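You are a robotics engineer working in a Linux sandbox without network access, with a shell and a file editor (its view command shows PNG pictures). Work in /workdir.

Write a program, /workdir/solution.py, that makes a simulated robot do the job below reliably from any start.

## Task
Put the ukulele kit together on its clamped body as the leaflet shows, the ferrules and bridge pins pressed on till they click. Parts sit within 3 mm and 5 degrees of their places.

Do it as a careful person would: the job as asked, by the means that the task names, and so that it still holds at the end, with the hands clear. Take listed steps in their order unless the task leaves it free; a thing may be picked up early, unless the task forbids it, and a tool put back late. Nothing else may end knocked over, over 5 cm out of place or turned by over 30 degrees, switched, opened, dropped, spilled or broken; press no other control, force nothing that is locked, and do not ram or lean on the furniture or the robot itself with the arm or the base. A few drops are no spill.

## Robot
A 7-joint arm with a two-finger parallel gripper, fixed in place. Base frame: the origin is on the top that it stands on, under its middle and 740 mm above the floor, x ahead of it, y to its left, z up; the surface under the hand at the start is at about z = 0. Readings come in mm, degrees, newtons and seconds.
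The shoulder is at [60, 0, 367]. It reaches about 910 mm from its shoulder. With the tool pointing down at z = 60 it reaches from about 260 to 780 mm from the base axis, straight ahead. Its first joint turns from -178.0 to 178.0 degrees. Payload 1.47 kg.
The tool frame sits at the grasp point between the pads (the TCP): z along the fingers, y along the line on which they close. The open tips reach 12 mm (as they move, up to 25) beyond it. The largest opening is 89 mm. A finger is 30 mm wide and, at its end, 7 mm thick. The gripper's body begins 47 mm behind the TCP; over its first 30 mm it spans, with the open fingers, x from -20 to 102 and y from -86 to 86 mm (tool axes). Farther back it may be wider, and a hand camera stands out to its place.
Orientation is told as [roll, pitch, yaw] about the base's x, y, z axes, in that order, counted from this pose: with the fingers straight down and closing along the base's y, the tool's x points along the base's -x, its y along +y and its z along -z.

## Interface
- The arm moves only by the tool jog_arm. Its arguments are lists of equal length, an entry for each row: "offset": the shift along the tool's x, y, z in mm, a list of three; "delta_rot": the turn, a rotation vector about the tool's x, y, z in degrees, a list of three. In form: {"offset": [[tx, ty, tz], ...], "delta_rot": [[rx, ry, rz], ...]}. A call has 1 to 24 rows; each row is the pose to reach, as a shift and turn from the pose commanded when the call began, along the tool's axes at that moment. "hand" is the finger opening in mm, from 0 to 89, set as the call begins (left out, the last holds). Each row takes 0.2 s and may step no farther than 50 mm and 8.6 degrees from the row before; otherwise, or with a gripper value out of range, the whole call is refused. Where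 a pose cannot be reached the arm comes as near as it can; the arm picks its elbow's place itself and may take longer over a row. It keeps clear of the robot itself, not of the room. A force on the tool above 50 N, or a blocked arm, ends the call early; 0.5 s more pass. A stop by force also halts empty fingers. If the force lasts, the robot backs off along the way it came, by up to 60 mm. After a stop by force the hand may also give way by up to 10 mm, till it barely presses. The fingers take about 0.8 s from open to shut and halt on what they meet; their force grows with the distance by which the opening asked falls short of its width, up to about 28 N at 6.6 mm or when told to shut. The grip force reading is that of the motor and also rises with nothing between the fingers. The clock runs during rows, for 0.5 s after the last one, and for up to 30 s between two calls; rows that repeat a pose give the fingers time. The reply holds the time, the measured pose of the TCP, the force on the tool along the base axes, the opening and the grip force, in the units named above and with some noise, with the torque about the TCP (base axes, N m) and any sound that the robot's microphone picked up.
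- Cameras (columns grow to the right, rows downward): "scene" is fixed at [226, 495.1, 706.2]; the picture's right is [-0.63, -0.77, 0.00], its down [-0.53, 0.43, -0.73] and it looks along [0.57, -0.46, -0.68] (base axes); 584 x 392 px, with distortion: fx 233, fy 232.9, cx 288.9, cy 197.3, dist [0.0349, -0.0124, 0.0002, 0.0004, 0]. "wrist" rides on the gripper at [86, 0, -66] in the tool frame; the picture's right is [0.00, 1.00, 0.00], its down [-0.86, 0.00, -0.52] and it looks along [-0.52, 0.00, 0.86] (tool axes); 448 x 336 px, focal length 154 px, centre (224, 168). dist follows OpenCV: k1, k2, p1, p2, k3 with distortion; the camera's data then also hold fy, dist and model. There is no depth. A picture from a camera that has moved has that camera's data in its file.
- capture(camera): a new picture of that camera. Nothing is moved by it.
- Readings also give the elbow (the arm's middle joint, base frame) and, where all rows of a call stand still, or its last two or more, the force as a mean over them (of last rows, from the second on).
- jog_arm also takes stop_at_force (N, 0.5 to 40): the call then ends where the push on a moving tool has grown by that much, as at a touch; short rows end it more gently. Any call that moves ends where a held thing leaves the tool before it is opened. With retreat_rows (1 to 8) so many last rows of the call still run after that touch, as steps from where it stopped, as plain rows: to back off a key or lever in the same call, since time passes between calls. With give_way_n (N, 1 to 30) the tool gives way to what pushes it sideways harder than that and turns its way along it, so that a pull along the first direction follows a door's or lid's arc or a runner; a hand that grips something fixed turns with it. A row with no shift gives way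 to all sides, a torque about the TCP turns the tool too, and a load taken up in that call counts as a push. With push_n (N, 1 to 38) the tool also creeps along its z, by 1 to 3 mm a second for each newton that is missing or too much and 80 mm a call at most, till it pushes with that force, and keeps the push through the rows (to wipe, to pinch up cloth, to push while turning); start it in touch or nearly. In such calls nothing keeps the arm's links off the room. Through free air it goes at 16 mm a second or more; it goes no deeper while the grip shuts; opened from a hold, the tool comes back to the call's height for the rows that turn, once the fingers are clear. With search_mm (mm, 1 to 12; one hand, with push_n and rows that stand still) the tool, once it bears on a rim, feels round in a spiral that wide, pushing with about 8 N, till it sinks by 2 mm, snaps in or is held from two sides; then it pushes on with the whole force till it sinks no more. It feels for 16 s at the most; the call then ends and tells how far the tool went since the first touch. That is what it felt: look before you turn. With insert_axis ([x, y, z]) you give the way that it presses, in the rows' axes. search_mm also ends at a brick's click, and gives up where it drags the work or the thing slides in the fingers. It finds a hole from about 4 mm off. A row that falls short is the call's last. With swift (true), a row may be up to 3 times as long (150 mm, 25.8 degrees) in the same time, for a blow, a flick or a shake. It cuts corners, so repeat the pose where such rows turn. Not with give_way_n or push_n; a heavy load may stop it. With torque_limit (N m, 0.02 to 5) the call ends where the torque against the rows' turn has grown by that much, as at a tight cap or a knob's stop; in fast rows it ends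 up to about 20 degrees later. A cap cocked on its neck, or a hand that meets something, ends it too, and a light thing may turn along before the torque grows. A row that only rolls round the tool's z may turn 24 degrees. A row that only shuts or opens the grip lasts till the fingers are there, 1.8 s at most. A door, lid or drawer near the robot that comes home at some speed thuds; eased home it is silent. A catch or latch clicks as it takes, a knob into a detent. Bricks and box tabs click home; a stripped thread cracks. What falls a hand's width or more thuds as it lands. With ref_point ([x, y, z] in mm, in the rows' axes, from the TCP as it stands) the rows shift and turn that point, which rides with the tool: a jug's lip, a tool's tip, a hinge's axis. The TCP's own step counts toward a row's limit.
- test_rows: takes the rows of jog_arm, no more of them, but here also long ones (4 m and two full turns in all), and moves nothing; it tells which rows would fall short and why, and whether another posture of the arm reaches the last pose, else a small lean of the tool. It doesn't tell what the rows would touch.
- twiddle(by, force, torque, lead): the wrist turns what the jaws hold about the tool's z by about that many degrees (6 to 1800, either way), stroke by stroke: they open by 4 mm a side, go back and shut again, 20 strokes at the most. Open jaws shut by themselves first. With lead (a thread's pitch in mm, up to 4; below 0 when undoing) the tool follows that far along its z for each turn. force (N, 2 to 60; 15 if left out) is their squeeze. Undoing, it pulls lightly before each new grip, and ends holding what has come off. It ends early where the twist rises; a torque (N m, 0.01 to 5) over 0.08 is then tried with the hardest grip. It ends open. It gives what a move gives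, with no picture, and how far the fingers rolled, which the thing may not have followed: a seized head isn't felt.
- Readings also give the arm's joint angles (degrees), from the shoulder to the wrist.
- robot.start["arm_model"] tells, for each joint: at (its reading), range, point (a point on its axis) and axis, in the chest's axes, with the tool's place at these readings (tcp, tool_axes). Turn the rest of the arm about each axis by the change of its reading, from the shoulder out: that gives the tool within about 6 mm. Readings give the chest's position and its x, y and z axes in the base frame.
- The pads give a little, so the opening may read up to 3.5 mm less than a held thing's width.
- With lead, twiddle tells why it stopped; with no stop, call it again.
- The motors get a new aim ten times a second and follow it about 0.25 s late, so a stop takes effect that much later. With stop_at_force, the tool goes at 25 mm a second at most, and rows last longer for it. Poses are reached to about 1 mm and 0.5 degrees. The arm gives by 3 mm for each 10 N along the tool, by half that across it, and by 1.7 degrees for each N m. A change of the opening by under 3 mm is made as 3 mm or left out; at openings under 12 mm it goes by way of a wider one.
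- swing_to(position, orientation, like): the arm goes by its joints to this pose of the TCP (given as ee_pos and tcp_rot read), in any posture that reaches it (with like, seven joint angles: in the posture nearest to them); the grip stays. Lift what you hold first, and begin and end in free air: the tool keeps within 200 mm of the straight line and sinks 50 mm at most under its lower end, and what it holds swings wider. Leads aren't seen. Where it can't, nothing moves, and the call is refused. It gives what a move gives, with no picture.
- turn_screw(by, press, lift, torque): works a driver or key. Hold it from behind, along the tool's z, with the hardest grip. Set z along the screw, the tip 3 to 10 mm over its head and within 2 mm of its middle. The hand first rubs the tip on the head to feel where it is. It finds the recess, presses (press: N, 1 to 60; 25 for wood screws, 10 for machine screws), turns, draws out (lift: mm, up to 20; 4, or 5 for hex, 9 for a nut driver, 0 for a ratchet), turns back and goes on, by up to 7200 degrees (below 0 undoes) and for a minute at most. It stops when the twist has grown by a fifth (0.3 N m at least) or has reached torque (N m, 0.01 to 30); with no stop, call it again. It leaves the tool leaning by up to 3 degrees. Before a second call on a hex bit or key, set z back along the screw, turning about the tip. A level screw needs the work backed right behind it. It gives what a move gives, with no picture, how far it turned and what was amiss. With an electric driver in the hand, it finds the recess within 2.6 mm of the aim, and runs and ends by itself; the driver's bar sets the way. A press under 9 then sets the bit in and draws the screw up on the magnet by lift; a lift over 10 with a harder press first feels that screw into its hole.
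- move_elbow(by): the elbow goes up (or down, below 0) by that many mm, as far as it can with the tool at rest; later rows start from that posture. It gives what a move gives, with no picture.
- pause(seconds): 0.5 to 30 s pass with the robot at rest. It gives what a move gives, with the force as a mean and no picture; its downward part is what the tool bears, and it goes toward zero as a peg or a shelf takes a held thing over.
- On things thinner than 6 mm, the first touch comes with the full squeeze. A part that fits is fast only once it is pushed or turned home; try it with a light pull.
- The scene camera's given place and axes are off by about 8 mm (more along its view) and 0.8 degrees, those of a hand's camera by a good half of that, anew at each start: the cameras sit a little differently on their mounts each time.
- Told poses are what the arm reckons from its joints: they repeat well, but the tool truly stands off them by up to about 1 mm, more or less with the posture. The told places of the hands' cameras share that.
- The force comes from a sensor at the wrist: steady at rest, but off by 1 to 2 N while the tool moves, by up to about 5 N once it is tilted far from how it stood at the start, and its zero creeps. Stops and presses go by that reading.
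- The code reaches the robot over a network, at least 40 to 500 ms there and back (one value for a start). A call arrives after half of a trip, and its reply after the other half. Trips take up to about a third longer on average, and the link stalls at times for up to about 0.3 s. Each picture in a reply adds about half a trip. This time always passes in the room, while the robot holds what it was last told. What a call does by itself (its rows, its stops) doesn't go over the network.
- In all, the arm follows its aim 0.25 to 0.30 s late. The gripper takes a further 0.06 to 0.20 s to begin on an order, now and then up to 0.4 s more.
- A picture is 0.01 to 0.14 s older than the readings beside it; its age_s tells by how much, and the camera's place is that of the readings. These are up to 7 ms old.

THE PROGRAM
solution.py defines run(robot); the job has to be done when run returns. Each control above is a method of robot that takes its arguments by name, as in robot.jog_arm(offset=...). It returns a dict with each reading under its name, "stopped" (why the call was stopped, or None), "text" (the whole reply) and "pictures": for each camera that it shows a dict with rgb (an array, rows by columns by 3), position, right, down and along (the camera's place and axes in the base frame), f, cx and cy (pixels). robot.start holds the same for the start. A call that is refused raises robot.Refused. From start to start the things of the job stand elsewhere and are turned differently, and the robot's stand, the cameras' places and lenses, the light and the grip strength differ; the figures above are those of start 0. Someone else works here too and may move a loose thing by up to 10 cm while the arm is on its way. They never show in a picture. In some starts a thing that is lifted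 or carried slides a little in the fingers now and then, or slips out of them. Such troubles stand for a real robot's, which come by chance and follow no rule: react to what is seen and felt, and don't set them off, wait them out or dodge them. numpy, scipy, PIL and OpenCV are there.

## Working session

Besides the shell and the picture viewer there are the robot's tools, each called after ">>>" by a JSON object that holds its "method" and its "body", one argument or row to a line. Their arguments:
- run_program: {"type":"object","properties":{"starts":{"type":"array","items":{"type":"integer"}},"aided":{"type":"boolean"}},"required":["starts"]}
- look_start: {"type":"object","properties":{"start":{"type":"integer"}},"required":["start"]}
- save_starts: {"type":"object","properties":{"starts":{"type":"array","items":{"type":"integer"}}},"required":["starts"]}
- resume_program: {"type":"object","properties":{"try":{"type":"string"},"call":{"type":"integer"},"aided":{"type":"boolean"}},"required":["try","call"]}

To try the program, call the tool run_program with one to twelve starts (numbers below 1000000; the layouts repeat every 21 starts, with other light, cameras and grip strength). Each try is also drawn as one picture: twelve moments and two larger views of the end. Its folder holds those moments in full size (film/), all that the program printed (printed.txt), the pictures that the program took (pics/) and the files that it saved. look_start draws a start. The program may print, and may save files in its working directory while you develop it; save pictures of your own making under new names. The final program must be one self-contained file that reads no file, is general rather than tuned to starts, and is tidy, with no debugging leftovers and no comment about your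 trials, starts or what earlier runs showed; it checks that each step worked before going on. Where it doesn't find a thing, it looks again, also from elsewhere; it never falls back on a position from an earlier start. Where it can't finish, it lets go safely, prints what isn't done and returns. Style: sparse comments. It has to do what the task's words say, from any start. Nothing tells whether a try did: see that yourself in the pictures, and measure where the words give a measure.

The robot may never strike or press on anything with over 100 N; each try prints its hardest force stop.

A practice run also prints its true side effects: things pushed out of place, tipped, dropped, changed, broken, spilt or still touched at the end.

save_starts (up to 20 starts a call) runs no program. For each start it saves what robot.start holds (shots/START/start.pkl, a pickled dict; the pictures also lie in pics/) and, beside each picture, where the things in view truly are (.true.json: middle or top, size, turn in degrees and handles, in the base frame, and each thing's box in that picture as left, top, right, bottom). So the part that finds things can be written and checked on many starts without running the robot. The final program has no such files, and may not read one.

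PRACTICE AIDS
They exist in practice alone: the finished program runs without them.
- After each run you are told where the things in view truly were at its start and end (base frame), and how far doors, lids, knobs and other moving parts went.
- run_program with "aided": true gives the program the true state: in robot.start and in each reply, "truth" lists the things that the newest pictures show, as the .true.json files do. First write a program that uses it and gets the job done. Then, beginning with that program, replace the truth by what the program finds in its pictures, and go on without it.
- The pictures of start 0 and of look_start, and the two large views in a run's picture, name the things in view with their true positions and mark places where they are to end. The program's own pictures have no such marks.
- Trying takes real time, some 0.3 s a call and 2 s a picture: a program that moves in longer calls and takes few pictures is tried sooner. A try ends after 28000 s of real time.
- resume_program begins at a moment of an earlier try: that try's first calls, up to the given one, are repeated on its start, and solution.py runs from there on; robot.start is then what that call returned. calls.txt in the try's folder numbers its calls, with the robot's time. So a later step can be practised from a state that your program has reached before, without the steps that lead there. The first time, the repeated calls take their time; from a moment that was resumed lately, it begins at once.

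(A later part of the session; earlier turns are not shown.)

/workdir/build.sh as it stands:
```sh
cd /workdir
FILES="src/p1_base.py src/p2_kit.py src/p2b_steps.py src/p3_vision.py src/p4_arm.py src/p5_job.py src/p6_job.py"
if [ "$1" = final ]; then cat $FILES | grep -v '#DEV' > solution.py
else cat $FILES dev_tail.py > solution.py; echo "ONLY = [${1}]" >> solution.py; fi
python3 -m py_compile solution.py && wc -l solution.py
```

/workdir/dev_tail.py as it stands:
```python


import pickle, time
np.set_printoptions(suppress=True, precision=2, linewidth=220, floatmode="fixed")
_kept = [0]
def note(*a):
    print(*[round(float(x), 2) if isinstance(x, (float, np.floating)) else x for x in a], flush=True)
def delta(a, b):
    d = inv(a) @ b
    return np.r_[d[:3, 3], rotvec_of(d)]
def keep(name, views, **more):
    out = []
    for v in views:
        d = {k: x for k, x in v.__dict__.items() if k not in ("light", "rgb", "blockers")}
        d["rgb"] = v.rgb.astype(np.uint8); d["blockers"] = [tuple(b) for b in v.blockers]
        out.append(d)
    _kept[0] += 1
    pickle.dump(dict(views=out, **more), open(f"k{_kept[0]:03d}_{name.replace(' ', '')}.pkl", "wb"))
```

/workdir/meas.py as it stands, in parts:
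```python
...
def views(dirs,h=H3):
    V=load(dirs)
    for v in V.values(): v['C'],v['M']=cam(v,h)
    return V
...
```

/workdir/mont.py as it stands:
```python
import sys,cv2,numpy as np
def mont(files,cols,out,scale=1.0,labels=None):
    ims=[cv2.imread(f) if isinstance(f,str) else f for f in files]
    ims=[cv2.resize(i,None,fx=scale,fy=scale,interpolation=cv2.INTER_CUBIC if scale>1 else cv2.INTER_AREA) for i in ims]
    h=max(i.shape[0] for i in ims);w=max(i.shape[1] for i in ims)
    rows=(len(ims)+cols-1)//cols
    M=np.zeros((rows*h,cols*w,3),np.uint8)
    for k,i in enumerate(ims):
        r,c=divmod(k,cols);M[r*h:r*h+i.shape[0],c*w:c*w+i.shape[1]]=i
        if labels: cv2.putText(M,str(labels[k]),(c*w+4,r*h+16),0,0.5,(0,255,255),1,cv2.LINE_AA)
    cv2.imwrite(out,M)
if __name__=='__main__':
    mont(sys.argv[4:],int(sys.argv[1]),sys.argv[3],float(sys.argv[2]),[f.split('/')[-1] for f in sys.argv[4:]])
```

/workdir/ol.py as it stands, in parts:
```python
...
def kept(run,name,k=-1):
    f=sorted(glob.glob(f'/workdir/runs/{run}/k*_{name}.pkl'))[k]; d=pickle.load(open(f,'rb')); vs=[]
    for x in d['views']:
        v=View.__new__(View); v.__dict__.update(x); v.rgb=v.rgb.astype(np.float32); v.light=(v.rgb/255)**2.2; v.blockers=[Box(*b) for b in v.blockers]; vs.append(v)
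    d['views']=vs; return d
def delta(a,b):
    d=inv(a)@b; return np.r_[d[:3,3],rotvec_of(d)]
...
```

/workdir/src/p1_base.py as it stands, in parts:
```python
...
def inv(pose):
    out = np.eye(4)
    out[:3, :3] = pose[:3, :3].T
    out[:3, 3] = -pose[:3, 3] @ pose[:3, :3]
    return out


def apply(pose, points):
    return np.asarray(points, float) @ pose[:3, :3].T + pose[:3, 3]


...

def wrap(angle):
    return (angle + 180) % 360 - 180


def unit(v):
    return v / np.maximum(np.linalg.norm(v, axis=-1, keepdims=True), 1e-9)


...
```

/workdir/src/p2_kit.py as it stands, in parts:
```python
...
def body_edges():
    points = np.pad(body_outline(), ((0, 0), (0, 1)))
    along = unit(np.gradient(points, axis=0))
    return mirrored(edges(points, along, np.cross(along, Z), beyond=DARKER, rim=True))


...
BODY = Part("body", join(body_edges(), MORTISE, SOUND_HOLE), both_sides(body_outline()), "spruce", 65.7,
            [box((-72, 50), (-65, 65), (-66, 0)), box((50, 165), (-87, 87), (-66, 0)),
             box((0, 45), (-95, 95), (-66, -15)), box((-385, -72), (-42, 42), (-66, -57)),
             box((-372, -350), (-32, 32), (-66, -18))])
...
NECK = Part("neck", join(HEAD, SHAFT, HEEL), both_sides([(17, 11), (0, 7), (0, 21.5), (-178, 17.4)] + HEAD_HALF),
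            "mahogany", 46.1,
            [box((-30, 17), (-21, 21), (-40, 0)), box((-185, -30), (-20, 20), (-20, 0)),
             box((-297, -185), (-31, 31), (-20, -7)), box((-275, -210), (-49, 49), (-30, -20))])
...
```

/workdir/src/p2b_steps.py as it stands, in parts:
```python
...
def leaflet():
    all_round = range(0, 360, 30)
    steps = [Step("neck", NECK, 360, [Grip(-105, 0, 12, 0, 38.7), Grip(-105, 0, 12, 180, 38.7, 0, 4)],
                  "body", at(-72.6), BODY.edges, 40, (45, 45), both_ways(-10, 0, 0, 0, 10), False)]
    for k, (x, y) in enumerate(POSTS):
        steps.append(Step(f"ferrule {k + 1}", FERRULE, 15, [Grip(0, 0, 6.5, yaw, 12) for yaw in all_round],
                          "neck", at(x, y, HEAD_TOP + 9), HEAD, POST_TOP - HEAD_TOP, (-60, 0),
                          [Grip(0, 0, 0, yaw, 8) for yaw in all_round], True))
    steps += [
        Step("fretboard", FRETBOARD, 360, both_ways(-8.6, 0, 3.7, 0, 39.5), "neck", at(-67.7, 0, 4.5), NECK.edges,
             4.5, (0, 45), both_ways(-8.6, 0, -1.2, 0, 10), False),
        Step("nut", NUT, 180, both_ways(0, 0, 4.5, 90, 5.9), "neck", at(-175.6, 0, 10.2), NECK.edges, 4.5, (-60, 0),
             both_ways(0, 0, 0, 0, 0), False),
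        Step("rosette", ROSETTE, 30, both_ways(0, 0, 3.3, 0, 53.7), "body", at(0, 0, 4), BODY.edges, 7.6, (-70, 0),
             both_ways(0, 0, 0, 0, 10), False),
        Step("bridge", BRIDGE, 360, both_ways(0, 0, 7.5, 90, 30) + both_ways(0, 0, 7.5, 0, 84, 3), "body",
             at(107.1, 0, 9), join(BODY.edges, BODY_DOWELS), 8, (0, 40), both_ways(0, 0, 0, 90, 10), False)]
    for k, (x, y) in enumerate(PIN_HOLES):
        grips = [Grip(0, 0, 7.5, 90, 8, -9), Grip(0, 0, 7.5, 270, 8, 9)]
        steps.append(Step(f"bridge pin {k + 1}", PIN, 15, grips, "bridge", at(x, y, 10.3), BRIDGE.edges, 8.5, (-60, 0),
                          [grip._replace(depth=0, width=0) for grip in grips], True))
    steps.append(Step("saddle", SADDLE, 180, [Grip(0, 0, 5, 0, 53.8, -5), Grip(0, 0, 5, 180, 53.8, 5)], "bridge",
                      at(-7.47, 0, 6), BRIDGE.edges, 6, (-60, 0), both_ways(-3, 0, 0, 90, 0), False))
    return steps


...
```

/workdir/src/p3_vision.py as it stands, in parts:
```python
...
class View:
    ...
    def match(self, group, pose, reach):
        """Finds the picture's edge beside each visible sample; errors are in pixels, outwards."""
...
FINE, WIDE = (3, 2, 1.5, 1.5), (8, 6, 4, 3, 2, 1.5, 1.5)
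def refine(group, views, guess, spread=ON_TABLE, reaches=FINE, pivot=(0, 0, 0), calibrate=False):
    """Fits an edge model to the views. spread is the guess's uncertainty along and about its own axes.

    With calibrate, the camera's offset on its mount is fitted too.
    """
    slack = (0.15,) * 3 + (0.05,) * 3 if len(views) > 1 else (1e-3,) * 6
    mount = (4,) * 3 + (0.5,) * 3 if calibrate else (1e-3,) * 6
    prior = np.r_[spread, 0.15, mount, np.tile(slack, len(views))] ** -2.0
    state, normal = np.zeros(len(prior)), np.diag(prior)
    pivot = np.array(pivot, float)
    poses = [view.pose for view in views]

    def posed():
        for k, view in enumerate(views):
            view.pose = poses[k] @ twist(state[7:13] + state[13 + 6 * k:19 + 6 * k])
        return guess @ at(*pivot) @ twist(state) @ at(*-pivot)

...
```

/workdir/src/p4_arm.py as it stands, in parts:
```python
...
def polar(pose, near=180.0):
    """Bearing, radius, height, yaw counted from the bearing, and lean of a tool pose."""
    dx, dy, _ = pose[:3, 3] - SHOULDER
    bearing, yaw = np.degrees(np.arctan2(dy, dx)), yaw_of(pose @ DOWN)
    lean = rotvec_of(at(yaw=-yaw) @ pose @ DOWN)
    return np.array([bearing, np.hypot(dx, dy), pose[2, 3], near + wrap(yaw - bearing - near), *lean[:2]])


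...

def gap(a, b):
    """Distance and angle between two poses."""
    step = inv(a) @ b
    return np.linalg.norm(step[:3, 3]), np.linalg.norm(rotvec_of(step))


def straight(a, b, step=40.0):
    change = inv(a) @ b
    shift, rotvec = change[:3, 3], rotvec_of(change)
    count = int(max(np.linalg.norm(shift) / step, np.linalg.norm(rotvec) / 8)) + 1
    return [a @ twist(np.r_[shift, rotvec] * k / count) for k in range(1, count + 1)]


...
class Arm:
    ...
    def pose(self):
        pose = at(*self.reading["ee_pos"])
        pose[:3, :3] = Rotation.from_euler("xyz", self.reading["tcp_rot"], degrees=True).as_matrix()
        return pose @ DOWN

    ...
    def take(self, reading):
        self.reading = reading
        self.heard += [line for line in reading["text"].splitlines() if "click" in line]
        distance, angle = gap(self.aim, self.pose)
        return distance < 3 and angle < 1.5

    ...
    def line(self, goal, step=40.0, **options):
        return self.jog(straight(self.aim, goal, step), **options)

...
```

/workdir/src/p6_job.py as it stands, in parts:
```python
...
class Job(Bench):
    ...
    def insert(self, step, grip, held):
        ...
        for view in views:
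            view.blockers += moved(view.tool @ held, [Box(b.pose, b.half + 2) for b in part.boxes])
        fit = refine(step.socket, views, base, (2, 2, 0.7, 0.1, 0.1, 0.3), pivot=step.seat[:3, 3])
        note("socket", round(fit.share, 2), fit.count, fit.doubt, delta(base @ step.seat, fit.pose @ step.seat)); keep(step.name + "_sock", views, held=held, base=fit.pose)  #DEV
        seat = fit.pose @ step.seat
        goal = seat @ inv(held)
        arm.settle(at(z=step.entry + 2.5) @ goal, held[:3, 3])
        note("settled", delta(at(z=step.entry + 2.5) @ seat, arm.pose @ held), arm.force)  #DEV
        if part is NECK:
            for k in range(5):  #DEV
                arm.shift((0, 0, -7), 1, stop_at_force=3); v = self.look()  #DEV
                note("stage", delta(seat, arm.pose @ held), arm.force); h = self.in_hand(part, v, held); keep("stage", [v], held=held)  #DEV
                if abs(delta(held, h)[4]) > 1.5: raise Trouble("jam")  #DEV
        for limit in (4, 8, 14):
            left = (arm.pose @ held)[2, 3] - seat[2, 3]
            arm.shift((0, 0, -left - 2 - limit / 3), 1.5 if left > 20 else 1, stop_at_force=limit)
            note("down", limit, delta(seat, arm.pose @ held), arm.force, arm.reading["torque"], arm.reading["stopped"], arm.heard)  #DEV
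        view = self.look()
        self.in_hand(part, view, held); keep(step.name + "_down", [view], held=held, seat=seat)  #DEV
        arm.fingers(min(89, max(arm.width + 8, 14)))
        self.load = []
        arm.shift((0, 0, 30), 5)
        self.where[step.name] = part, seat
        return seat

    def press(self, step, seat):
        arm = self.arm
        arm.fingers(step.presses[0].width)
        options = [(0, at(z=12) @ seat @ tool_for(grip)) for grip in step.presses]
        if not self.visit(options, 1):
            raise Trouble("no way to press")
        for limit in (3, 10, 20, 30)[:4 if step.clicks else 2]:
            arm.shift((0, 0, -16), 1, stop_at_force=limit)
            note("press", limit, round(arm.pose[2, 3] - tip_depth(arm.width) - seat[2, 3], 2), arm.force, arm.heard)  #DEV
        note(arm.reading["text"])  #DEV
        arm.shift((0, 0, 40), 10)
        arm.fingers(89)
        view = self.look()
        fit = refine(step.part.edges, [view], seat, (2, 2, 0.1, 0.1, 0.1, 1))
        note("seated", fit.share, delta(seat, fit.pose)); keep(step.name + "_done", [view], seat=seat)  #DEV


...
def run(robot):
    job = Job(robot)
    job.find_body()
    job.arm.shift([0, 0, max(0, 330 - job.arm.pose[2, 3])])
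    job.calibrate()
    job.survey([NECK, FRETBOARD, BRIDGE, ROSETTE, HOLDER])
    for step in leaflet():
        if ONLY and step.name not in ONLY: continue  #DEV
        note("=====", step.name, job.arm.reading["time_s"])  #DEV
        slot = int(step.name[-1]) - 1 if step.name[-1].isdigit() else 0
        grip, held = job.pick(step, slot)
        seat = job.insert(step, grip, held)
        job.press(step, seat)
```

>>> {"method": "run_program", "body": {
  "starts": [0,3,18,7,13,10]
}}

```text
start 0: the program ran to its end; ended at 74 s after 61 calls; force stops 0; side effects: none; picture: runs/012_start0/film.png
truly, at the start (base frame, mm): ukulele neck middle [593.0, 31.0, 31.0], turned -135.0 degrees; fretboard middle [272.0, 150.0, 15.0], turned -111.0 degrees; bridge middle [432.0, 358.0, 5.0], turned -69.0 degrees; carved rosette middle [611.0, 213.0, 6.0], turned -114.0 degrees; bone nut middle [224.0, -408.0, 18.0], turned -59.0 degrees; bone saddle middle [244.0, -441.0, 19.0], turned -59.0 degrees; parts holder middle [194.0, -359.0, 8.0], turned -149.0 degrees; mug middle [233.0, -643.0, 48.0], turned -45.0 degrees
truly, at the end (base frame, mm): ukulele neck middle [593.0, 31.0, 31.0], turned -135.0 degrees; fretboard middle [272.0, 150.0, 15.0], turned -111.0 degrees; bridge middle [432.0, 358.0, 5.0], turned -69.0 degrees; carved rosette middle [611.0, 213.0, 6.0], turned -114.0 degrees; bone nut middle [224.0, -408.0, 18.0], turned -59.0 degrees; bone saddle middle [244.0, -441.0, 19.0], turned -59.0 degrees; bridge pin middle [162.0, -268.0, 14.0], turned -149.0 degrees; bridge pin middle [128.0, -289.0, 14.0], turned -149.0 degrees; brass ferrule middle [167.0, -354.0, 18.0], turned -149.0 degrees; bridge pin middle [181.0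, -299.0, 14.0], turned -149.0 degrees; bridge pin middle [147.0, -320.0, 14.0], turned -149.0 degrees; parts holder middle [194.0, -359.0, 8.0], turned -149.0 degrees; fretboard rest middle [273.0, 151.0, 6.0], turned -111.0 degrees; leaflet middle [582.0, -236.0, 133.0], turned -130.0 degrees; neck rest middle [591.0, 29.0, 14.0], turned -135.0 degrees
[-1.50 -0.21  2.65] [ 0.05 -0.35  0.12]

start 3: the program ran to its end; ended at 86 s after 67 calls; force stops 0; side effects: none; picture: runs/012_start3/film.png
truly, at the start (base frame, mm): ukulele neck middle [365.0, 373.0, 31.0], turned -89.0 degrees; fretboard middle [189.0, 250.0, 15.0], turned -94.0 degrees; bridge middle [51.0, 444.0, 5.0], turned -18.0 degrees; carved rosette middle [143.0, 438.0, 6.0], turned -57.0 degrees; bone nut middle [425.0, -268.0, 18.0], turned -25.0 degrees; bone saddle middle [459.0, -284.0, 19.0], turned -25.0 degrees; brass ferrule middle [364.0, -218.0, 18.0], turned -115.0 degrees; brass ferrule middle [347.0, -254.0, 18.0], turned -115.0 degrees; brass ferrule middle [397.0, -233.0, 18.0], turned -115.0 degrees; brass ferrule middle [380.0, -269.0, 18.0], turned -115.0 degrees; leaflet middle [585.0, 216.0, 133.0], turned -85.0 degrees; neck rest middle [365.0, 370.0, 14.0], turned -89.0 degrees
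truly, at the end (base frame, mm): ukulele neck middle [365.0, 373.0, 31.0], turned -89.0 degrees; fretboard middle [189.0, 250.0, 15.0], turned -94.0 degrees; bridge middle [51.0, 444.0, 5.0], turned -18.0 degrees; carved rosette middle [143.0, 438.0, 6.0], turned -57.0 degrees; bridge pin middle [295.0, -186.0, 14.0], turned -115.0 degrees; brass ferrule middle [364.0, -218.0, 18.0], turned -115.0 degrees; bridge pin middle [278.0, -223.0, 14.0], turned -115.0 degrees; bridge pin middle [328.0, -201.0, 14.0], turned -115.0 degrees; bridge pin middle [311.0, -238.0, 14.0], turned -115.0 degrees; parts holder middle [372.0, -244.0, 8.0], turned -115.0 degrees; leaflet middle [585.0, 216.0, 133.0], turned -85.0 degrees; neck rest middle [365.0, 370.0, 14.0], turned -89.0 degrees
[-2.12 -2.60  2.21] [ 0.15 -0.07 -0.42]

start 18: the program ran to its end; ended at 84 s after 67 calls; force stops 0; side effects: none; picture: runs/012_start18/film.png
truly, at the start (base frame, mm): ukulele neck middle [654.0, 97.0, 31.0], turned -132.0 degrees; fretboard middle [306.0, 157.0, 15.0], turned -146.0 degrees; bridge middle [443.0, 266.0, 5.0], turned -39.0 degrees; carved rosette middle [613.0, 278.0, 6.0], turned -144.0 degrees; bone nut middle [131.0, -388.0, 18.0], turned -70.0 degrees; bone saddle middle [144.0, -424.0, 19.0], turned -70.0 degrees; brass ferrule middle [125.0, -309.0, 18.0], turned -160.0 degrees; brass ferrule middle [87.0, -323.0, 18.0], turned -160.0 degrees; brass ferrule middle [137.0, -343.0, 18.0], turned -160.0 degrees; brass ferrule middle [99.0, -357.0, 18.0], turned -160.0 degrees; leaflet middle [589.0, -241.0, 133.0], turned -141.0 degrees; parts holder middle [112.0, -333.0, 8.0], turned -160.0 degrees
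truly, at the end (base frame, mm): ukulele neck middle [654.0, 97.0, 31.0], turned -132.0 degrees; fretboard middle [306.0, 157.0, 15.0], turned -146.0 degrees; bridge middle [443.0, 266.0, 5.0], turned -39.0 degrees; bone nut middle [131.0, -388.0, 18.0], turned -70.0 degrees; bone saddle middle [144.0, -424.0, 19.0], turned -70.0 degrees; bridge pin middle [99.0, -238.0, 14.0], turned -160.0 degrees; brass ferrule middle [125.0, -309.0, 18.0], turned -160.0 degrees; brass ferrule middle [87.0, -323.0, 18.0], turned -160.0 degrees; bridge pin middle [111.0, -272.0, 14.0], turned -160.0 degrees; brass ferrule middle [137.0, -343.0, 18.0], turned -160.0 degrees; brass ferrule middle [99.0, -357.0, 18.0], turned -160.0 degrees; parts holder middle [112.0, -333.0, 8.0], turned -160.0 degrees; fretboard rest middle [308.0, 158.0, 6.0], turned -146.0 degrees; leaflet middle [589.0, -241.0, 133.0], turned -141.0 degrees
[ 1.05  1.77 -1.28] [-0.04 -0.05  0.07]

start 7: the program ran to its end; ended at 109 s after 69 calls; force stops 0; side effects: none; picture: runs/012_start7/film.png
truly, at the start (base frame, mm): ukulele neck middle [411.0, 487.0, 31.0], turned -88.0 degrees; fretboard middle [96.0, 330.0, 15.0], turned -87.0 degrees; bridge middle [183.0, 613.0, 5.0], turned 3.0 degrees; carved rosette middle [265.0, 643.0, 6.0], turned -73.0 degrees; bone nut middle [374.0, -156.0, 18.0], turned -18.0 degrees; bone saddle middle [411.0, -167.0, 19.0], turned -18.0 degrees; brass ferrule middle [308.0, -113.0, 18.0], turned -108.0 degrees; brass ferrule middle [296.0, -151.0, 18.0], turned -108.0 degrees; brass ferrule middle [342.0, -124.0, 18.0], turned -108.0 degrees; brass ferrule middle [330.0, -162.0, 18.0], turned -108.0 degrees; leaflet middle [592.0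, 198.0, 133.0], turned -92.0 degrees; neck rest middle [411.0, 484.0, 14.0], turned -88.0 degrees
truly, at the end (base frame, mm): ukulele neck middle [411.0, 487.0, 31.0], turned -88.0 degrees; fretboard middle [96.0, 330.0, 15.0], turned -87.0 degrees; bridge middle [183.0, 613.0, 5.0], turned 3.0 degrees; carved rosette middle [265.0, 643.0, 6.0], turned -73.0 degrees; bridge pin middle [236.0, -90.0, 14.0], turned -108.0 degrees; bridge pin middle [224.0, -128.0, 14.0], turned -108.0 degrees; brass ferrule middle [296.0, -151.0, 18.0], turned -108.0 degrees; bridge pin middle [270.0, -101.0, 14.0], turned -108.0 degrees; bridge pin middle [258.0, -139.0, 14.0], turned -108.0 degrees; parts holder middle [319.0, -138.0, 8.0], turned -108.0 degrees; leaflet middle [592.0, 198.0, 133.0], turned -92.0 degrees
[-3.63 -0.60 -6.41] [ 0.10 -0.20 -0.28]

start 13: the program ran to its end; ended at 93 s after 65 calls; force stops 0; side effects: none; picture: runs/012_start13/film.png
truly, at the start (base frame, mm): ukulele neck middle [383.0, -38.0, 31.0], turned -94.0 degrees; fretboard middle [97.0, -241.0, 15.0], turned -88.0 degrees; bridge middle [172.0, -10.0, 5.0], turned -21.0 degrees; carved rosette middle [248.0, 72.0, 6.0], turned -95.0 degrees; bone nut middle [294.0, -665.0, 18.0], turned 9.0 degrees; bone saddle middle [332.0, -659.0, 19.0], turned 9.0 degrees; brass ferrule middle [216.0, -658.0, 18.0], turned -81.0 degrees; brass ferrule middle [222.0, -697.0, 18.0], turned -81.0 degrees; brass ferrule middle [251.0, -652.0, 18.0], turned -81.0 degrees; brass ferrule middle [258.0, -691.0, 18.0], turned -81.0 degrees; leaflet middle [572.0, -270.0, 133.0], turned -94.0 degrees; neck rest middle [383.0, -40.0, 14.0], turned -94.0 degrees
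truly, at the end (base frame, mm): ukulele neck middle [383.0, -38.0, 31.0], turned -94.0 degrees; fretboard middle [97.0, -241.0, 15.0], turned -88.0 degrees; bridge middle [172.0, -10.0, 5.0], turned -21.0 degrees; carved rosette middle [248.0, 72.0, 6.0], turned -95.0 degrees; bone nut middle [294.0, -665.0, 18.0], turned 9.0 degrees; bone saddle middle [332.0, -659.0, 19.0], turned 9.0 degrees; bridge pin middle [141.0, -670.0, 14.0], turned -81.0 degrees; brass ferrule middle [216.0, -658.0, 18.0], turned -81.0 degrees; bridge pin middle [147.0, -709.0, 14.0], turned -81.0 degrees; brass ferrule middle [222.0, -697.0, 18.0], turned -81.0 degrees; bridge pin middle [176.0, -664.0, 14.0], turned -81.0 degrees; brass ferrule middle [251.0, -652.0, 18.0], turned -81.0 degrees; bridge pin middle [183.0, -703.0, 14.0], turned -81.0 degrees; brass ferrule middle [258.0, -691.0, 18.0], turned -81.0 degrees; parts holder middle [237.0, -674.0, 8.0], turned -81.0 degrees; leaflet middle [572.0, -270.0, 133.0], turned -94.0 degrees
[-0.65  3.45 -8.10] [-0.06 -0.02 -0.08]

start 10: the program ran to its end; ended at 78 s after 68 calls; force stops 0; side effects: none; picture: runs/012_start10/film.png
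truly, at the start (base frame, mm): ukulele neck middle [622.0, 98.0, 31.0], turned -135.0 degrees; fretboard middle [233.0, 97.0, 15.0], turned -141.0 degrees; bridge middle [456.0, 290.0, 5.0], turned -54.0 degrees; carved rosette middle [551.0, 276.0, 6.0], turned -163.0 degrees; bone nut middle [197.0, -370.0, 18.0], turned -41.0 degrees; bone saddle middle [225.0, -395.0, 19.0], turned -41.0 degrees; fretboard rest middle [235.0, 98.0, 6.0], turned -141.0 degrees
truly, at the end (base frame, mm): ukulele neck middle [622.0, 98.0, 31.0], turned -135.0 degrees; fretboard middle [233.0, 97.0, 15.0], turned -141.0 degrees; bridge middle [456.0, 290.0, 5.0], turned -54.0 degrees; carved rosette middle [551.0, 276.0, 6.0], turned -163.0 degrees; brass ferrule middle [153.0, -304.0, 18.0], turned -131.0 degrees; brass ferrule middle [127.0, -334.0, 18.0], turned -131.0 degrees; brass ferrule middle [180.0, -328.0, 18.0], turned -131.0 degrees; brass ferrule middle [154.0, -358.0, 18.0], turned -131.0 degrees; parts holder middle [153.0, -331.0, 8.0], turned -131.0 degrees; fretboard rest middle [235.0, 98.0, 6.0], turned -141.0 degrees; leaflet middle [620.0, -173.0, 133.0], turned -137.0 degrees
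[1.09 2.69 5.91] [ 0.43 -0.24  0.48]
```

```bash
cd /workdir && cat > t2.py <<'E'
from ol import *
import collections
res=collections.defaultdict(list)
E_=BODY.edges
def cal(vs,J):
    f=refine(E_,vs,J,(8,8,.6,.15,.15,3),WIDE,calibrate=True); return f
for s in (0,3,18,7,13,10):
    a=kept(f'012_start{s}','cal'); b=kept(f'012_start{s}','more'); vs=a['views']+b['views']
    for v in vs: v.pose=v.told
    f=cal(vs,a['body']); c=f.correction
    print(s,len(vs),'all',delta(np.eye(4),c),round(f.share,2),f.pose[2,3].round(2),'six-all',delta(c,a['c']),delta(f.pose,a['body']))
    B=b['views']; sub=[B[k] for k in (0,2,4,6,8,len(B)-2)]; g=cal(sub,a['body']); print('      mixed-all',delta(c,g.correction))
    D=[]
    for v in vs:
        v.pose=v.told@c
        g=refine(E_,[v],f.pose,(1,1,1,.2,.2,.3)); D.append(delta(f.pose,g.pose))
        m=v.match(E_,g.pose,1.5)
        if m is None: continue
        for p,e,w,pull in zip(m.point,m.error,m.weight,m.pull):
            if w>.5 and abs(e)<1.2:
                k=int(np.argmin(np.linalg.norm(E_['point']-p,axis=1))); n=E_['wall'][k]; sens=pull@n
                res[k].append((e/sens,sens,(unit(apply(inv(g.pose),v.pose[:3,3])-p)@n)))
    print('      per view sd',np.std(D,0))
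pickle.dump(dict(res),open('res.pkl','wb'))
n=len(body_edges())//2
for k in list(range(0,n,6))+list(range(2*n,len(E_),2)):
    out=[]
    for kk in ((k,k+n) if k<n else (k,)):
        r=np.array(res[kk]); 
        for sel in (r[:,2]>0.1,r[:,2]<-0.1):
            out.append(np.median(r[sel,0]) if sel.sum()>3 else np.nan)
    print(E_['point'][k][:2],np.array(out),end=' | ' if k>=n else '\n')
E
python3 t2.py
```

```text
0 18 all [-1.82 -0.41  3.    0.06 -0.26 -0.03] 0.98 65.86 six-all [ 0.31  0.2  -0.35 -0.01 -0.08  0.15] [-0.31  0.09  0.29 -0.04 -0.01 -0.17]
      mixed-all [-0.19  0.19  0.07  0.02  0.05 -0.09]
      per view sd [0.75 0.32 0.29 0.07 0.08 0.08]
3 20 all [-1.84 -2.4   2.13  0.13 -0.11 -0.32] 0.99 65.6 six-all [-0.27 -0.2   0.08  0.02  0.04 -0.09] [ 0.09 -0.01 -0.2   0.   -0.03  0.11]
      mixed-all [ 0.34  0.02  0.08 -0.   -0.09  0.21]
      per view sd [0.23 0.25 0.18 0.07 0.05 0.06]
18 20 all [ 1.09  1.81 -1.16 -0.01 -0.05  0.08] 0.99 65.91 six-all [-0.04 -0.05 -0.12 -0.02 -0.   -0.01] [ 0.01 -0.01  0.07 -0.02 -0.03  0.01]
      mixed-all [-0.04  0.16 -0.11  0.04  0.03  0.04]
      per view sd [0.1  0.1  0.15 0.06 0.05 0.06]
7 20 all [-3.66 -0.49 -6.4   0.12 -0.19 -0.35] 0.99 65.68 six-all [ 0.04 -0.11 -0.01 -0.02 -0.01  0.07] [-0.09 -0.05 -0.05 -0.03 -0.02 -0.07]
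      mixed-all [-0.03  0.12 -0.22 -0.01  0.01  0.03]
      per view sd [0.17 0.15 0.28 0.05 0.06 0.04]
13 21 all [-0.73  3.73 -8.13  0.    0.02 -0.19] 0.99 66.12 six-all [ 0.08 -0.28  0.04 -0.06 -0.04  0.11] [-0.06  0.   -0.15  0.03 -0.02 -0.13]
      mixed-all [ 0.32  0.12 -0.    0.05 -0.07  0.06]
      per view sd [0.14 0.2  0.31 0.04 0.04 0.05]
10 20 all [ 0.94  2.68  6.02  0.44 -0.18  0.34] 0.98 65.86 six-all [ 0.15  0.01 -0.12 -0.01 -0.05  0.13] [-0.05  0.13 -0.03 -0.01 -0.04 -0.14]
      mixed-all [-0.27  0.03  0.    0.01  0.11 -0.15]
      per view sd [0.09 0.19 0.22 0.05 0.04 0.05]
[164.4    1.02] [ nan 0.3   nan 0.28]
[163.85  19.55] [ nan 0.19  nan 0.17]
[161.29  38.24] [ nan 0.15  nan 0.1 ]
[155.2   56.33] [ nan 0.17  nan 0.19]
[143.83  71.65] [ nan 0.17  nan 0.23]
[127.27  81.68] [ nan 0.1   nan 0.12]
[107.89  85.37] [0.11 0.12  nan 0.1 ]
[88.32 82.88] [0.17 0.25 0.   0.19]
[70.78 75.42] [0.15 0.13 0.27 0.15]
[56.99 66.82] [0.15 0.16 0.49 0.16]
[46.48 59.65] [0.14 0.28 0.47 0.18]
[37.81 54.94] [0.11 0.29 0.38 0.23]
[29.44 52.5 ] [0.06 0.07 0.2  0.04]
[20.29 51.31] [0.21 0.33 0.27 0.19]
[ 7.84 52.92] [ 0.03  0.11 -0.    0.03]
[-14.    59.95] [0.2  0.29 0.28 0.22]
[-39.66  61.81] [0.13 0.15 0.34 0.11]
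[-58.19  52.45] [0.25 0.23 0.31 0.18]
[-67.66  36.15] [0.21 0.14 0.24 0.19]
[-71.37  17.69] [0.25 0.13 0.28 0.13]
[-71.04   7.76] [0.23 0.08] | [-66.88   8.72] [0.14 0.07] | [-62.72   9.68] [0.2  0.17] | [-58.56  10.64] [0.21 0.16] | [-55.02   9.96] [-0.11  0.12] | [-55.02   5.73] [0.13 0.18] | [-55.02   1.5 ] [0.09 0.19] | [-68.96  -8.24] [0.05 0.24] | [-64.8  -9.2] [0.13 0.25] | [-60.64 -10.16] [0.07 0.24] | [-56.48 -11.12] [-0.11  0.18] | [-55.02  -7.85] [-0.09  0.21] | [-55.02  -3.62] [0.02 0.22] | [22.9  0. ] [0.28 0.1 ] | [21.78  7.08] [0.37 0.11] | [18.53 13.46] [0.4  0.13] | [13.46 18.53] [0.45 0.11] | [ 7.08 21.78] [0.56 0.16] | [ 0.  22.9] [0.6  0.16] | [-7.08 21.78] [0.62 0.15] | [-13.46  18.53] [0.32 0.13] | [-18.53  13.46] [0.25 0.24] | [-21.78   7.08] [0.24 0.28] | [-22.9   0. ] [0.18 0.25] | [-21.78  -7.08] [0.17 0.36] | [-18.53 -13.46] [0.18 0.38] | [-13.46 -18.53] [0.17 0.32] | [ -7.08 -21.78] [0.17 0.22] | [ -0.  -22.9] [0.15 0.1 ] | [  7.08 -21.78] [0.11 0.12] | [ 13.46 -18.53] [0.09 0.11] | [ 18.53 -13.46] [0.13 0.13] | [21.78 -7.08] [0.3  0.12] | 
```

```bash
cd /workdir && cat > t2.py <<'E'
from ol import *
E_=BODY.edges
for s in (0,3):
    a=kept(f'012_start{s}','cal'); b=kept(f'012_start{s}','more'); vs=a['views']+b['views']
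    for v in vs: v.pose=v.told
    f=refine(E_,vs,a['body'],(8,8,.6,.15,.15,3),WIDE,calibrate=True); c=f.correction
    for v in vs:
        v.pose=v.told@c
        g=refine(E_,[v],f.pose,(1,1,1,.2,.2,.3)); print(polar(v.tool).round(0),delta(f.pose,g.pose),round(g.share,2),g.count)
E
python3 t2.py; ls runs/012_start0/pics | head -4; cat runs/012_start0/pics/$(ls runs/012_start0/pics | grep wrist.json | sed -n 3p)
```

```text
[-28. 259. 191.  50.   0.   0.] [ 0.04  0.39  0.1  -0.03  0.   -0.  ] 1.0 283
[-28. 259. 191. 115.  -0.  25.] [ 0.2   0.05 -0.05 -0.06  0.   -0.02] 1.0 283
[-28. 260. 191. 180.   0.   0.] [-0.64 -0.16 -0.44 -0.06 -0.    0.03] 0.98 295
[-28. 259. 190. 180.   0. -25.] [-0.47 -0.37 -0.2  -0.03 -0.01  0.05] 1.0 298
[-28. 259. 191. 245.   0.  25.] [-0.49  0.27 -0.14  0.04 -0.02 -0.03] 1.0 294
[-28. 259. 191. 310.   0.   0.] [-0.46  0.16  0.26 -0.01  0.03 -0.01] 1.0 295
[-17. 270. 111. 310.  -0.  -0.] [ 0.5   0.13 -0.2   0.18 -0.12 -0.21] 0.86 274
[-17. 269. 111. 245.  -0.   0.] [ 0.73 -0.03  0.1   0.06 -0.08 -0.06] 0.92 234
[-17. 270. 111. 180.   0.   0.] [ 0.56 -0.09  0.03 -0.2  -0.17  0.12] 0.92 273
[-17. 270. 111. 115.  -0.  -0.] [ 0.64 -0.05  0.13 -0.09 -0.16 -0.04] 1.0 212
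[-17. 269. 112.  50.  -0.   0.] [ 0.92 -0.04  0.21  0.02 -0.11 -0.02] 0.99 216
[-30. 247. 267.  50.   0.  10.] [-0.43  0.76  0.08 -0.01  0.02  0.05] 1.0 298
[-30. 247. 266. 115.  -0.  10.] [-0.84 -0.34 -0.56  0.01  0.05  0.03] 1.0 298
[-30. 247. 266. 180.   0.  10.] [-1.25 -0.6  -0.41 -0.    0.06  0.15] 1.0 298
[-30. 246. 266. 245.   0.  10.] [-1.41  0.18 -0.26  0.01  0.08  0.12] 1.0 298
[-30. 246. 266. 310.   0.  10.] [-1.48 -0.4  -0.35 -0.03  0.08  0.08] 0.99 298
[-36. 241. 116. 310.  -0.  20.] [-0.13  0.36  0.64 -0.    0.06  0.  ] 0.98 240
[-37. 240. 116. 245.  -0.  20.] [ 0.77  0.12  0.07  0.01 -0.08 -0.07] 0.98 236
[ -1. 249. 192. 310.  -0.   0.] [ 0.04  0.17 -0.02  0.02 -0.04 -0.  ] 1.0 298
[ -1. 249. 191. 245.  -0.  25.] [ 0.33  0.    0.09 -0.03 -0.02  0.01] 1.0 288
[ -1. 250. 191. 180.   0. -25.] [ 0.32 -0.07  0.11 -0.01 -0.09  0.02] 1.0 298
[ -1. 250. 191. 180.  -0.   0.] [ 0.44  0.1   0.01 -0.03 -0.04 -0.  ] 0.99 297
[ -1. 250. 191. 115.  -0.  25.] [-0.29 -0.07 -0.16 -0.05  0.04 -0.  ] 1.0 289
[ -1. 250. 191.  50.   0.   0.] [-0.19  0.12 -0.06 -0.05 -0.03  0.05] 0.98 298
[ 17. 230. 111.  50.   0.   0.] [ 0.   -0.06  0.33  0.06 -0.   -0.  ] 0.99 214
[ 17. 230. 111. 115.   0.   0.] [ 0.01 -0.1   0.1  -0.04  0.04 -0.01] 1.0 218
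[ 17. 230. 111. 180.   0.   0.] [-0.06  0.03  0.08 -0.16 -0.03  0.15] 0.97 274
[ 17. 230. 110. 245.   0.  -0.] [ 0.12  0.22 -0.1   0.06 -0.01  0.01] 0.94 256
[ 17. 230. 111. 310.  -0.  -0.] [ 0.08  0.38 -0.48  0.14 -0.07 -0.21] 0.94 270
[  2. 221. 266. 310.  -0.  10.] [-0.28  0.34 -0.37 -0.02 -0.06 -0.01] 1.0 298
[  2. 220. 266. 245.  -0.  10.] [-0.13  0.11 -0.16  0.06 -0.02  0.  ] 1.0 298
[  2. 220. 266. 180.   0.  10.] [ 0.06  0.22 -0.02 -0.02 -0.   -0.02] 1.0 298
[  2. 221. 266. 115.   0.  10.] [ 0.33  0.19 -0.1   0.02 -0.01 -0.03] 1.0 298
[  2. 221. 266.  50.  -0.  10.] [ 0.33  0.23 -0.13  0.02 -0.02  0.05] 1.0 298
[ -6. 221. 116.  50.  -0.  20.] [ 0.2   0.07 -0.23 -0.   -0.11  0.01] 0.99 201
[ -6. 221. 116. 115.   0.  20.] [ 0.05 -0.08  0.05  0.05 -0.08 -0.  ] 1.0 176
[ -6. 221. 116. 245.   0.  20.] [-0.37 -0.54  0.16 -0.07  0.11  0.  ] 1.0 248
[ -6. 221. 116. 310.  -0.  20.] [-0.16 -0.62  0.11 -0.12  0.04  0.02] 1.0 248
000_scene.json
000_scene.png
000_wrist.json
000_wrist.png
{"position": [286.2, -170.5, 287.5], "right": [-0.9988, 0.0489, -0.0036], "down": [0.0483, 0.9934, 0.1046], "along": [0.0088, 0.1042, -0.9946], "f": 153.8, "cx": 224.0, "cy": 168.0, "age_s": 0.097}
```

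```bash
cd /workdir && python3 - <<'E'
p='src/p3_vision.py'; s=open(p).read()
s=s.replace('''    With calibrate, the camera's offset on its mount is fitted too.
    """
    slack = (0.15,) * 3 + (0.05,) * 3 if len(views) > 1 else (1e-3,) * 6
    mount = (4,) * 3 + (0.5,) * 3 if calibrate else (1e-3,) * 6
    prior = np.r_[spread, 0.15, mount, np.tile(slack, len(views))] ** -2.0
''','''    The arm's reckoning drifts as it moves, so the result holds where the last view was taken.
    With calibrate, the camera's offset on its mount is fitted too.
    """
    apart = [50 if calibrate else gap(view.told, views[-1].told)[0] for view in views]
    slack = np.outer(np.clip(apart, 0.1, 200), (0.005,) * 3 + (0.001,) * 3)
    mount = (5,) * 3 + (0.5,) * 3 if calibrate else (1e-3,) * 6
    prior = np.r_[spread, 0.15, mount, slack.ravel()] ** -2.0
''')
open(p,'w').write(s)
p='src/p4_arm.py'; s=open(p).read()
g=s[s.index('def gap(a, b):'):s.index('def straight(')]
s=s.replace(g,'')
s=s.replace('''        self.heard += [line for line in reading["text"].splitlines() if "click" in line]
''','''        self.heard += [line for line in reading["text"].splitlines() if line.startswith("heard")]
''')
open(p,'w').write(s)
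p='src/p1_base.py'; s=open(p).read()
s=s.replace('def wrap(angle):',g+'def wrap(angle):')
open(p,'w').write(s)
p='dev_tail.py'; s=open(p).read()
s=s.replace("flush=True)","flush=True, file=_log)").replace("_kept = [0]","_kept = [0]\n_log = open('log.txt', 'w')")
open(p,'w').write(s)
p='src/p6_job.py'; s=open(p).read()
a=s.index("        if part is NECK:\n            for k in range(5)"); b=s.index("        for limit in (4, 8, 14):")
s=s[:a]+s[b:]
s=s.replace("for limit in (4, 8, 14):","for limit in (4, 8, 14, 20, 25, 30, 35)[:7 if step.clicks else 2]:")
s=s.replace('''arm.reading["torque"], arm.reading["stopped"], arm.heard)  #DEV
''','''arm.reading["torque"], str(arm.reading["stopped"])[:18], arm.heard)  #DEV
            if arm.heard:
                break
''')
s=s.replace('''        note(arm.reading["text"])  #DEV
''','''            if arm.heard:
                break
        arm.heard = []
''')
s=s.replace("        job.press(step, seat)\n","        try:\n            job.press(step, seat)\n        except Trouble as t: note(t)\n")
open(p,'w').write(s)
E
sed -i 's/Grip(0, 0, 6.5, yaw, 12)/Grip(0, 0, 6.5, yaw, 13.7)/; s/\[Grip(0, 0, 0, yaw, 8) for yaw/[Grip(0, 0, 0, yaw, 9) for yaw/' src/p2b_steps.py; sh build.sh
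```

```text
1131 solution.py
```

>>> {"method": "run_program", "body": {
  "starts": [3,18]
}}

```text
start 3: the program ran to its end; ended at 1151 s after 738 calls; force stops 4, the hardest at 53 N; side effects: none; picture: runs/013_start3/film.png
truly, at the start (base frame, mm): ukulele neck middle [365.0, 373.0, 31.0], turned -89.0 degrees; fretboard middle [189.0, 250.0, 15.0], turned -94.0 degrees; bridge middle [51.0, 444.0, 5.0], turned -18.0 degrees; carved rosette middle [143.0, 438.0, 6.0], turned -57.0 degrees; bone nut middle [425.0, -268.0, 18.0], turned -25.0 degrees; bone saddle middle [459.0, -284.0, 19.0], turned -25.0 degrees; brass ferrule middle [364.0, -218.0, 18.0], turned -115.0 degrees; brass ferrule middle [347.0, -254.0, 18.0], turned -115.0 degrees; brass ferrule middle [397.0, -233.0, 18.0], turned -115.0 degrees; brass ferrule middle [380.0, -269.0, 18.0], turned -115.0 degrees; leaflet middle [585.0, 216.0, 133.0], turned -85.0 degrees; neck rest middle [365.0, 370.0, 14.0], turned -89.0 degrees
truly, at the end (base frame, mm): ukulele neck middle [281.0, 260.0, 51.0], turned -90.0 degrees; fretboard middle [280.0, 189.0, 69.0], turned -90.0 degrees; bridge middle [280.0, -59.0, 71.0], turned -90.0 degrees; carved rosette middle [280.0, 48.0, 65.0], turned -120.0 degrees; bone nut middle [281.0, 297.0, 71.0], turned 90.0 degrees; bone saddle middle [281.0, -51.0, 76.0], turned -89.0 degrees; bridge pin middle [273.0, -66.0, 75.0], turned -90.0 degrees; bridge pin middle [259.0, -66.0, 75.0], turned -90.0 degrees; bridge pin middle [301.0, -66.0, 76.0], turned -90.0 degrees; bridge pin middle [287.0, -66.0, 76.0], turned -90.0 degrees; parts holder middle [372.0, -244.0, 8.0], turned -115.0 degrees; fretboard rest middle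 [189.0, 252.0, 6.0], turned -94.0 degrees; leaflet middle [585.0, 216.0, 133.0], turned -85.0 degrees

start 18: the program crashed; ended at 252 s after 164 calls; force stops 1, the hardest at 52 N; side effects: none; picture: runs/013_start18/film.png
truly, at the start (base frame, mm): ukulele neck middle [654.0, 97.0, 31.0], turned -132.0 degrees; fretboard middle [306.0, 157.0, 15.0], turned -146.0 degrees; bridge middle [443.0, 266.0, 5.0], turned -39.0 degrees; carved rosette middle [613.0, 278.0, 6.0], turned -144.0 degrees; bone nut middle [131.0, -388.0, 18.0], turned -70.0 degrees; bone saddle middle [144.0, -424.0, 19.0], turned -70.0 degrees; brass ferrule middle [125.0, -309.0, 18.0], turned -160.0 degrees; brass ferrule middle [87.0, -323.0, 18.0], turned -160.0 degrees; brass ferrule middle [137.0, -343.0, 18.0], turned -160.0 degrees; brass ferrule middle [99.0, -357.0, 18.0], turned -160.0 degrees; leaflet middle [589.0, -241.0, 133.0], turned -141.0 degrees; parts holder middle [112.0, -333.0, 8.0], turned -160.0 degrees
truly, at the end (base frame, mm): ukulele neck middle [455.0, 57.0, 51.0], turned -135.0 degrees; fretboard middle [306.0, 157.0, 15.0], turned -146.0 degrees; bridge middle [443.0, 266.0, 5.0], turned -39.0 degrees; carved rosette middle [613.0, 278.0, 6.0], turned -144.0 degrees; bone nut middle [131.0, -388.0, 18.0], turned -70.0 degrees; bone saddle middle [144.0, -424.0, 19.0], turned -70.0 degrees; bridge pin middle [99.0, -238.0, 14.0], turned -160.0 degrees; bridge pin middle [62.0, -251.0, 14.0], turned -160.0 degrees; brass ferrule middle [87.0, -323.0, 18.0], turned -160.0 degrees; bridge pin middle [111.0, -272.0, 14.0], turned -160.0 degrees; brass ferrule middle [137.0, -343.0, 18.0], turned -160.0 degrees; bridge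 pin middle [74.0, -285.0, 14.0], turned -160.0 degrees; brass ferrule middle [99.0, -357.0, 18.0], turned -160.0 degrees; parts holder middle [112.0, -333.0, 8.0], turned -160.0 degrees
Traceback (most recent call last):
  File "solution.py", line 1107, in run
    grip, held = job.pick(step, slot)
                 ~~~~~~~~^^^^^^^^^^^^
  File "solution.py", line 1010, in pick
    raise Trouble(f"the fingers met something on the way to the {step.name}")
<run_path>.Trouble: the fingers met something on the way to the ferrule 2
```

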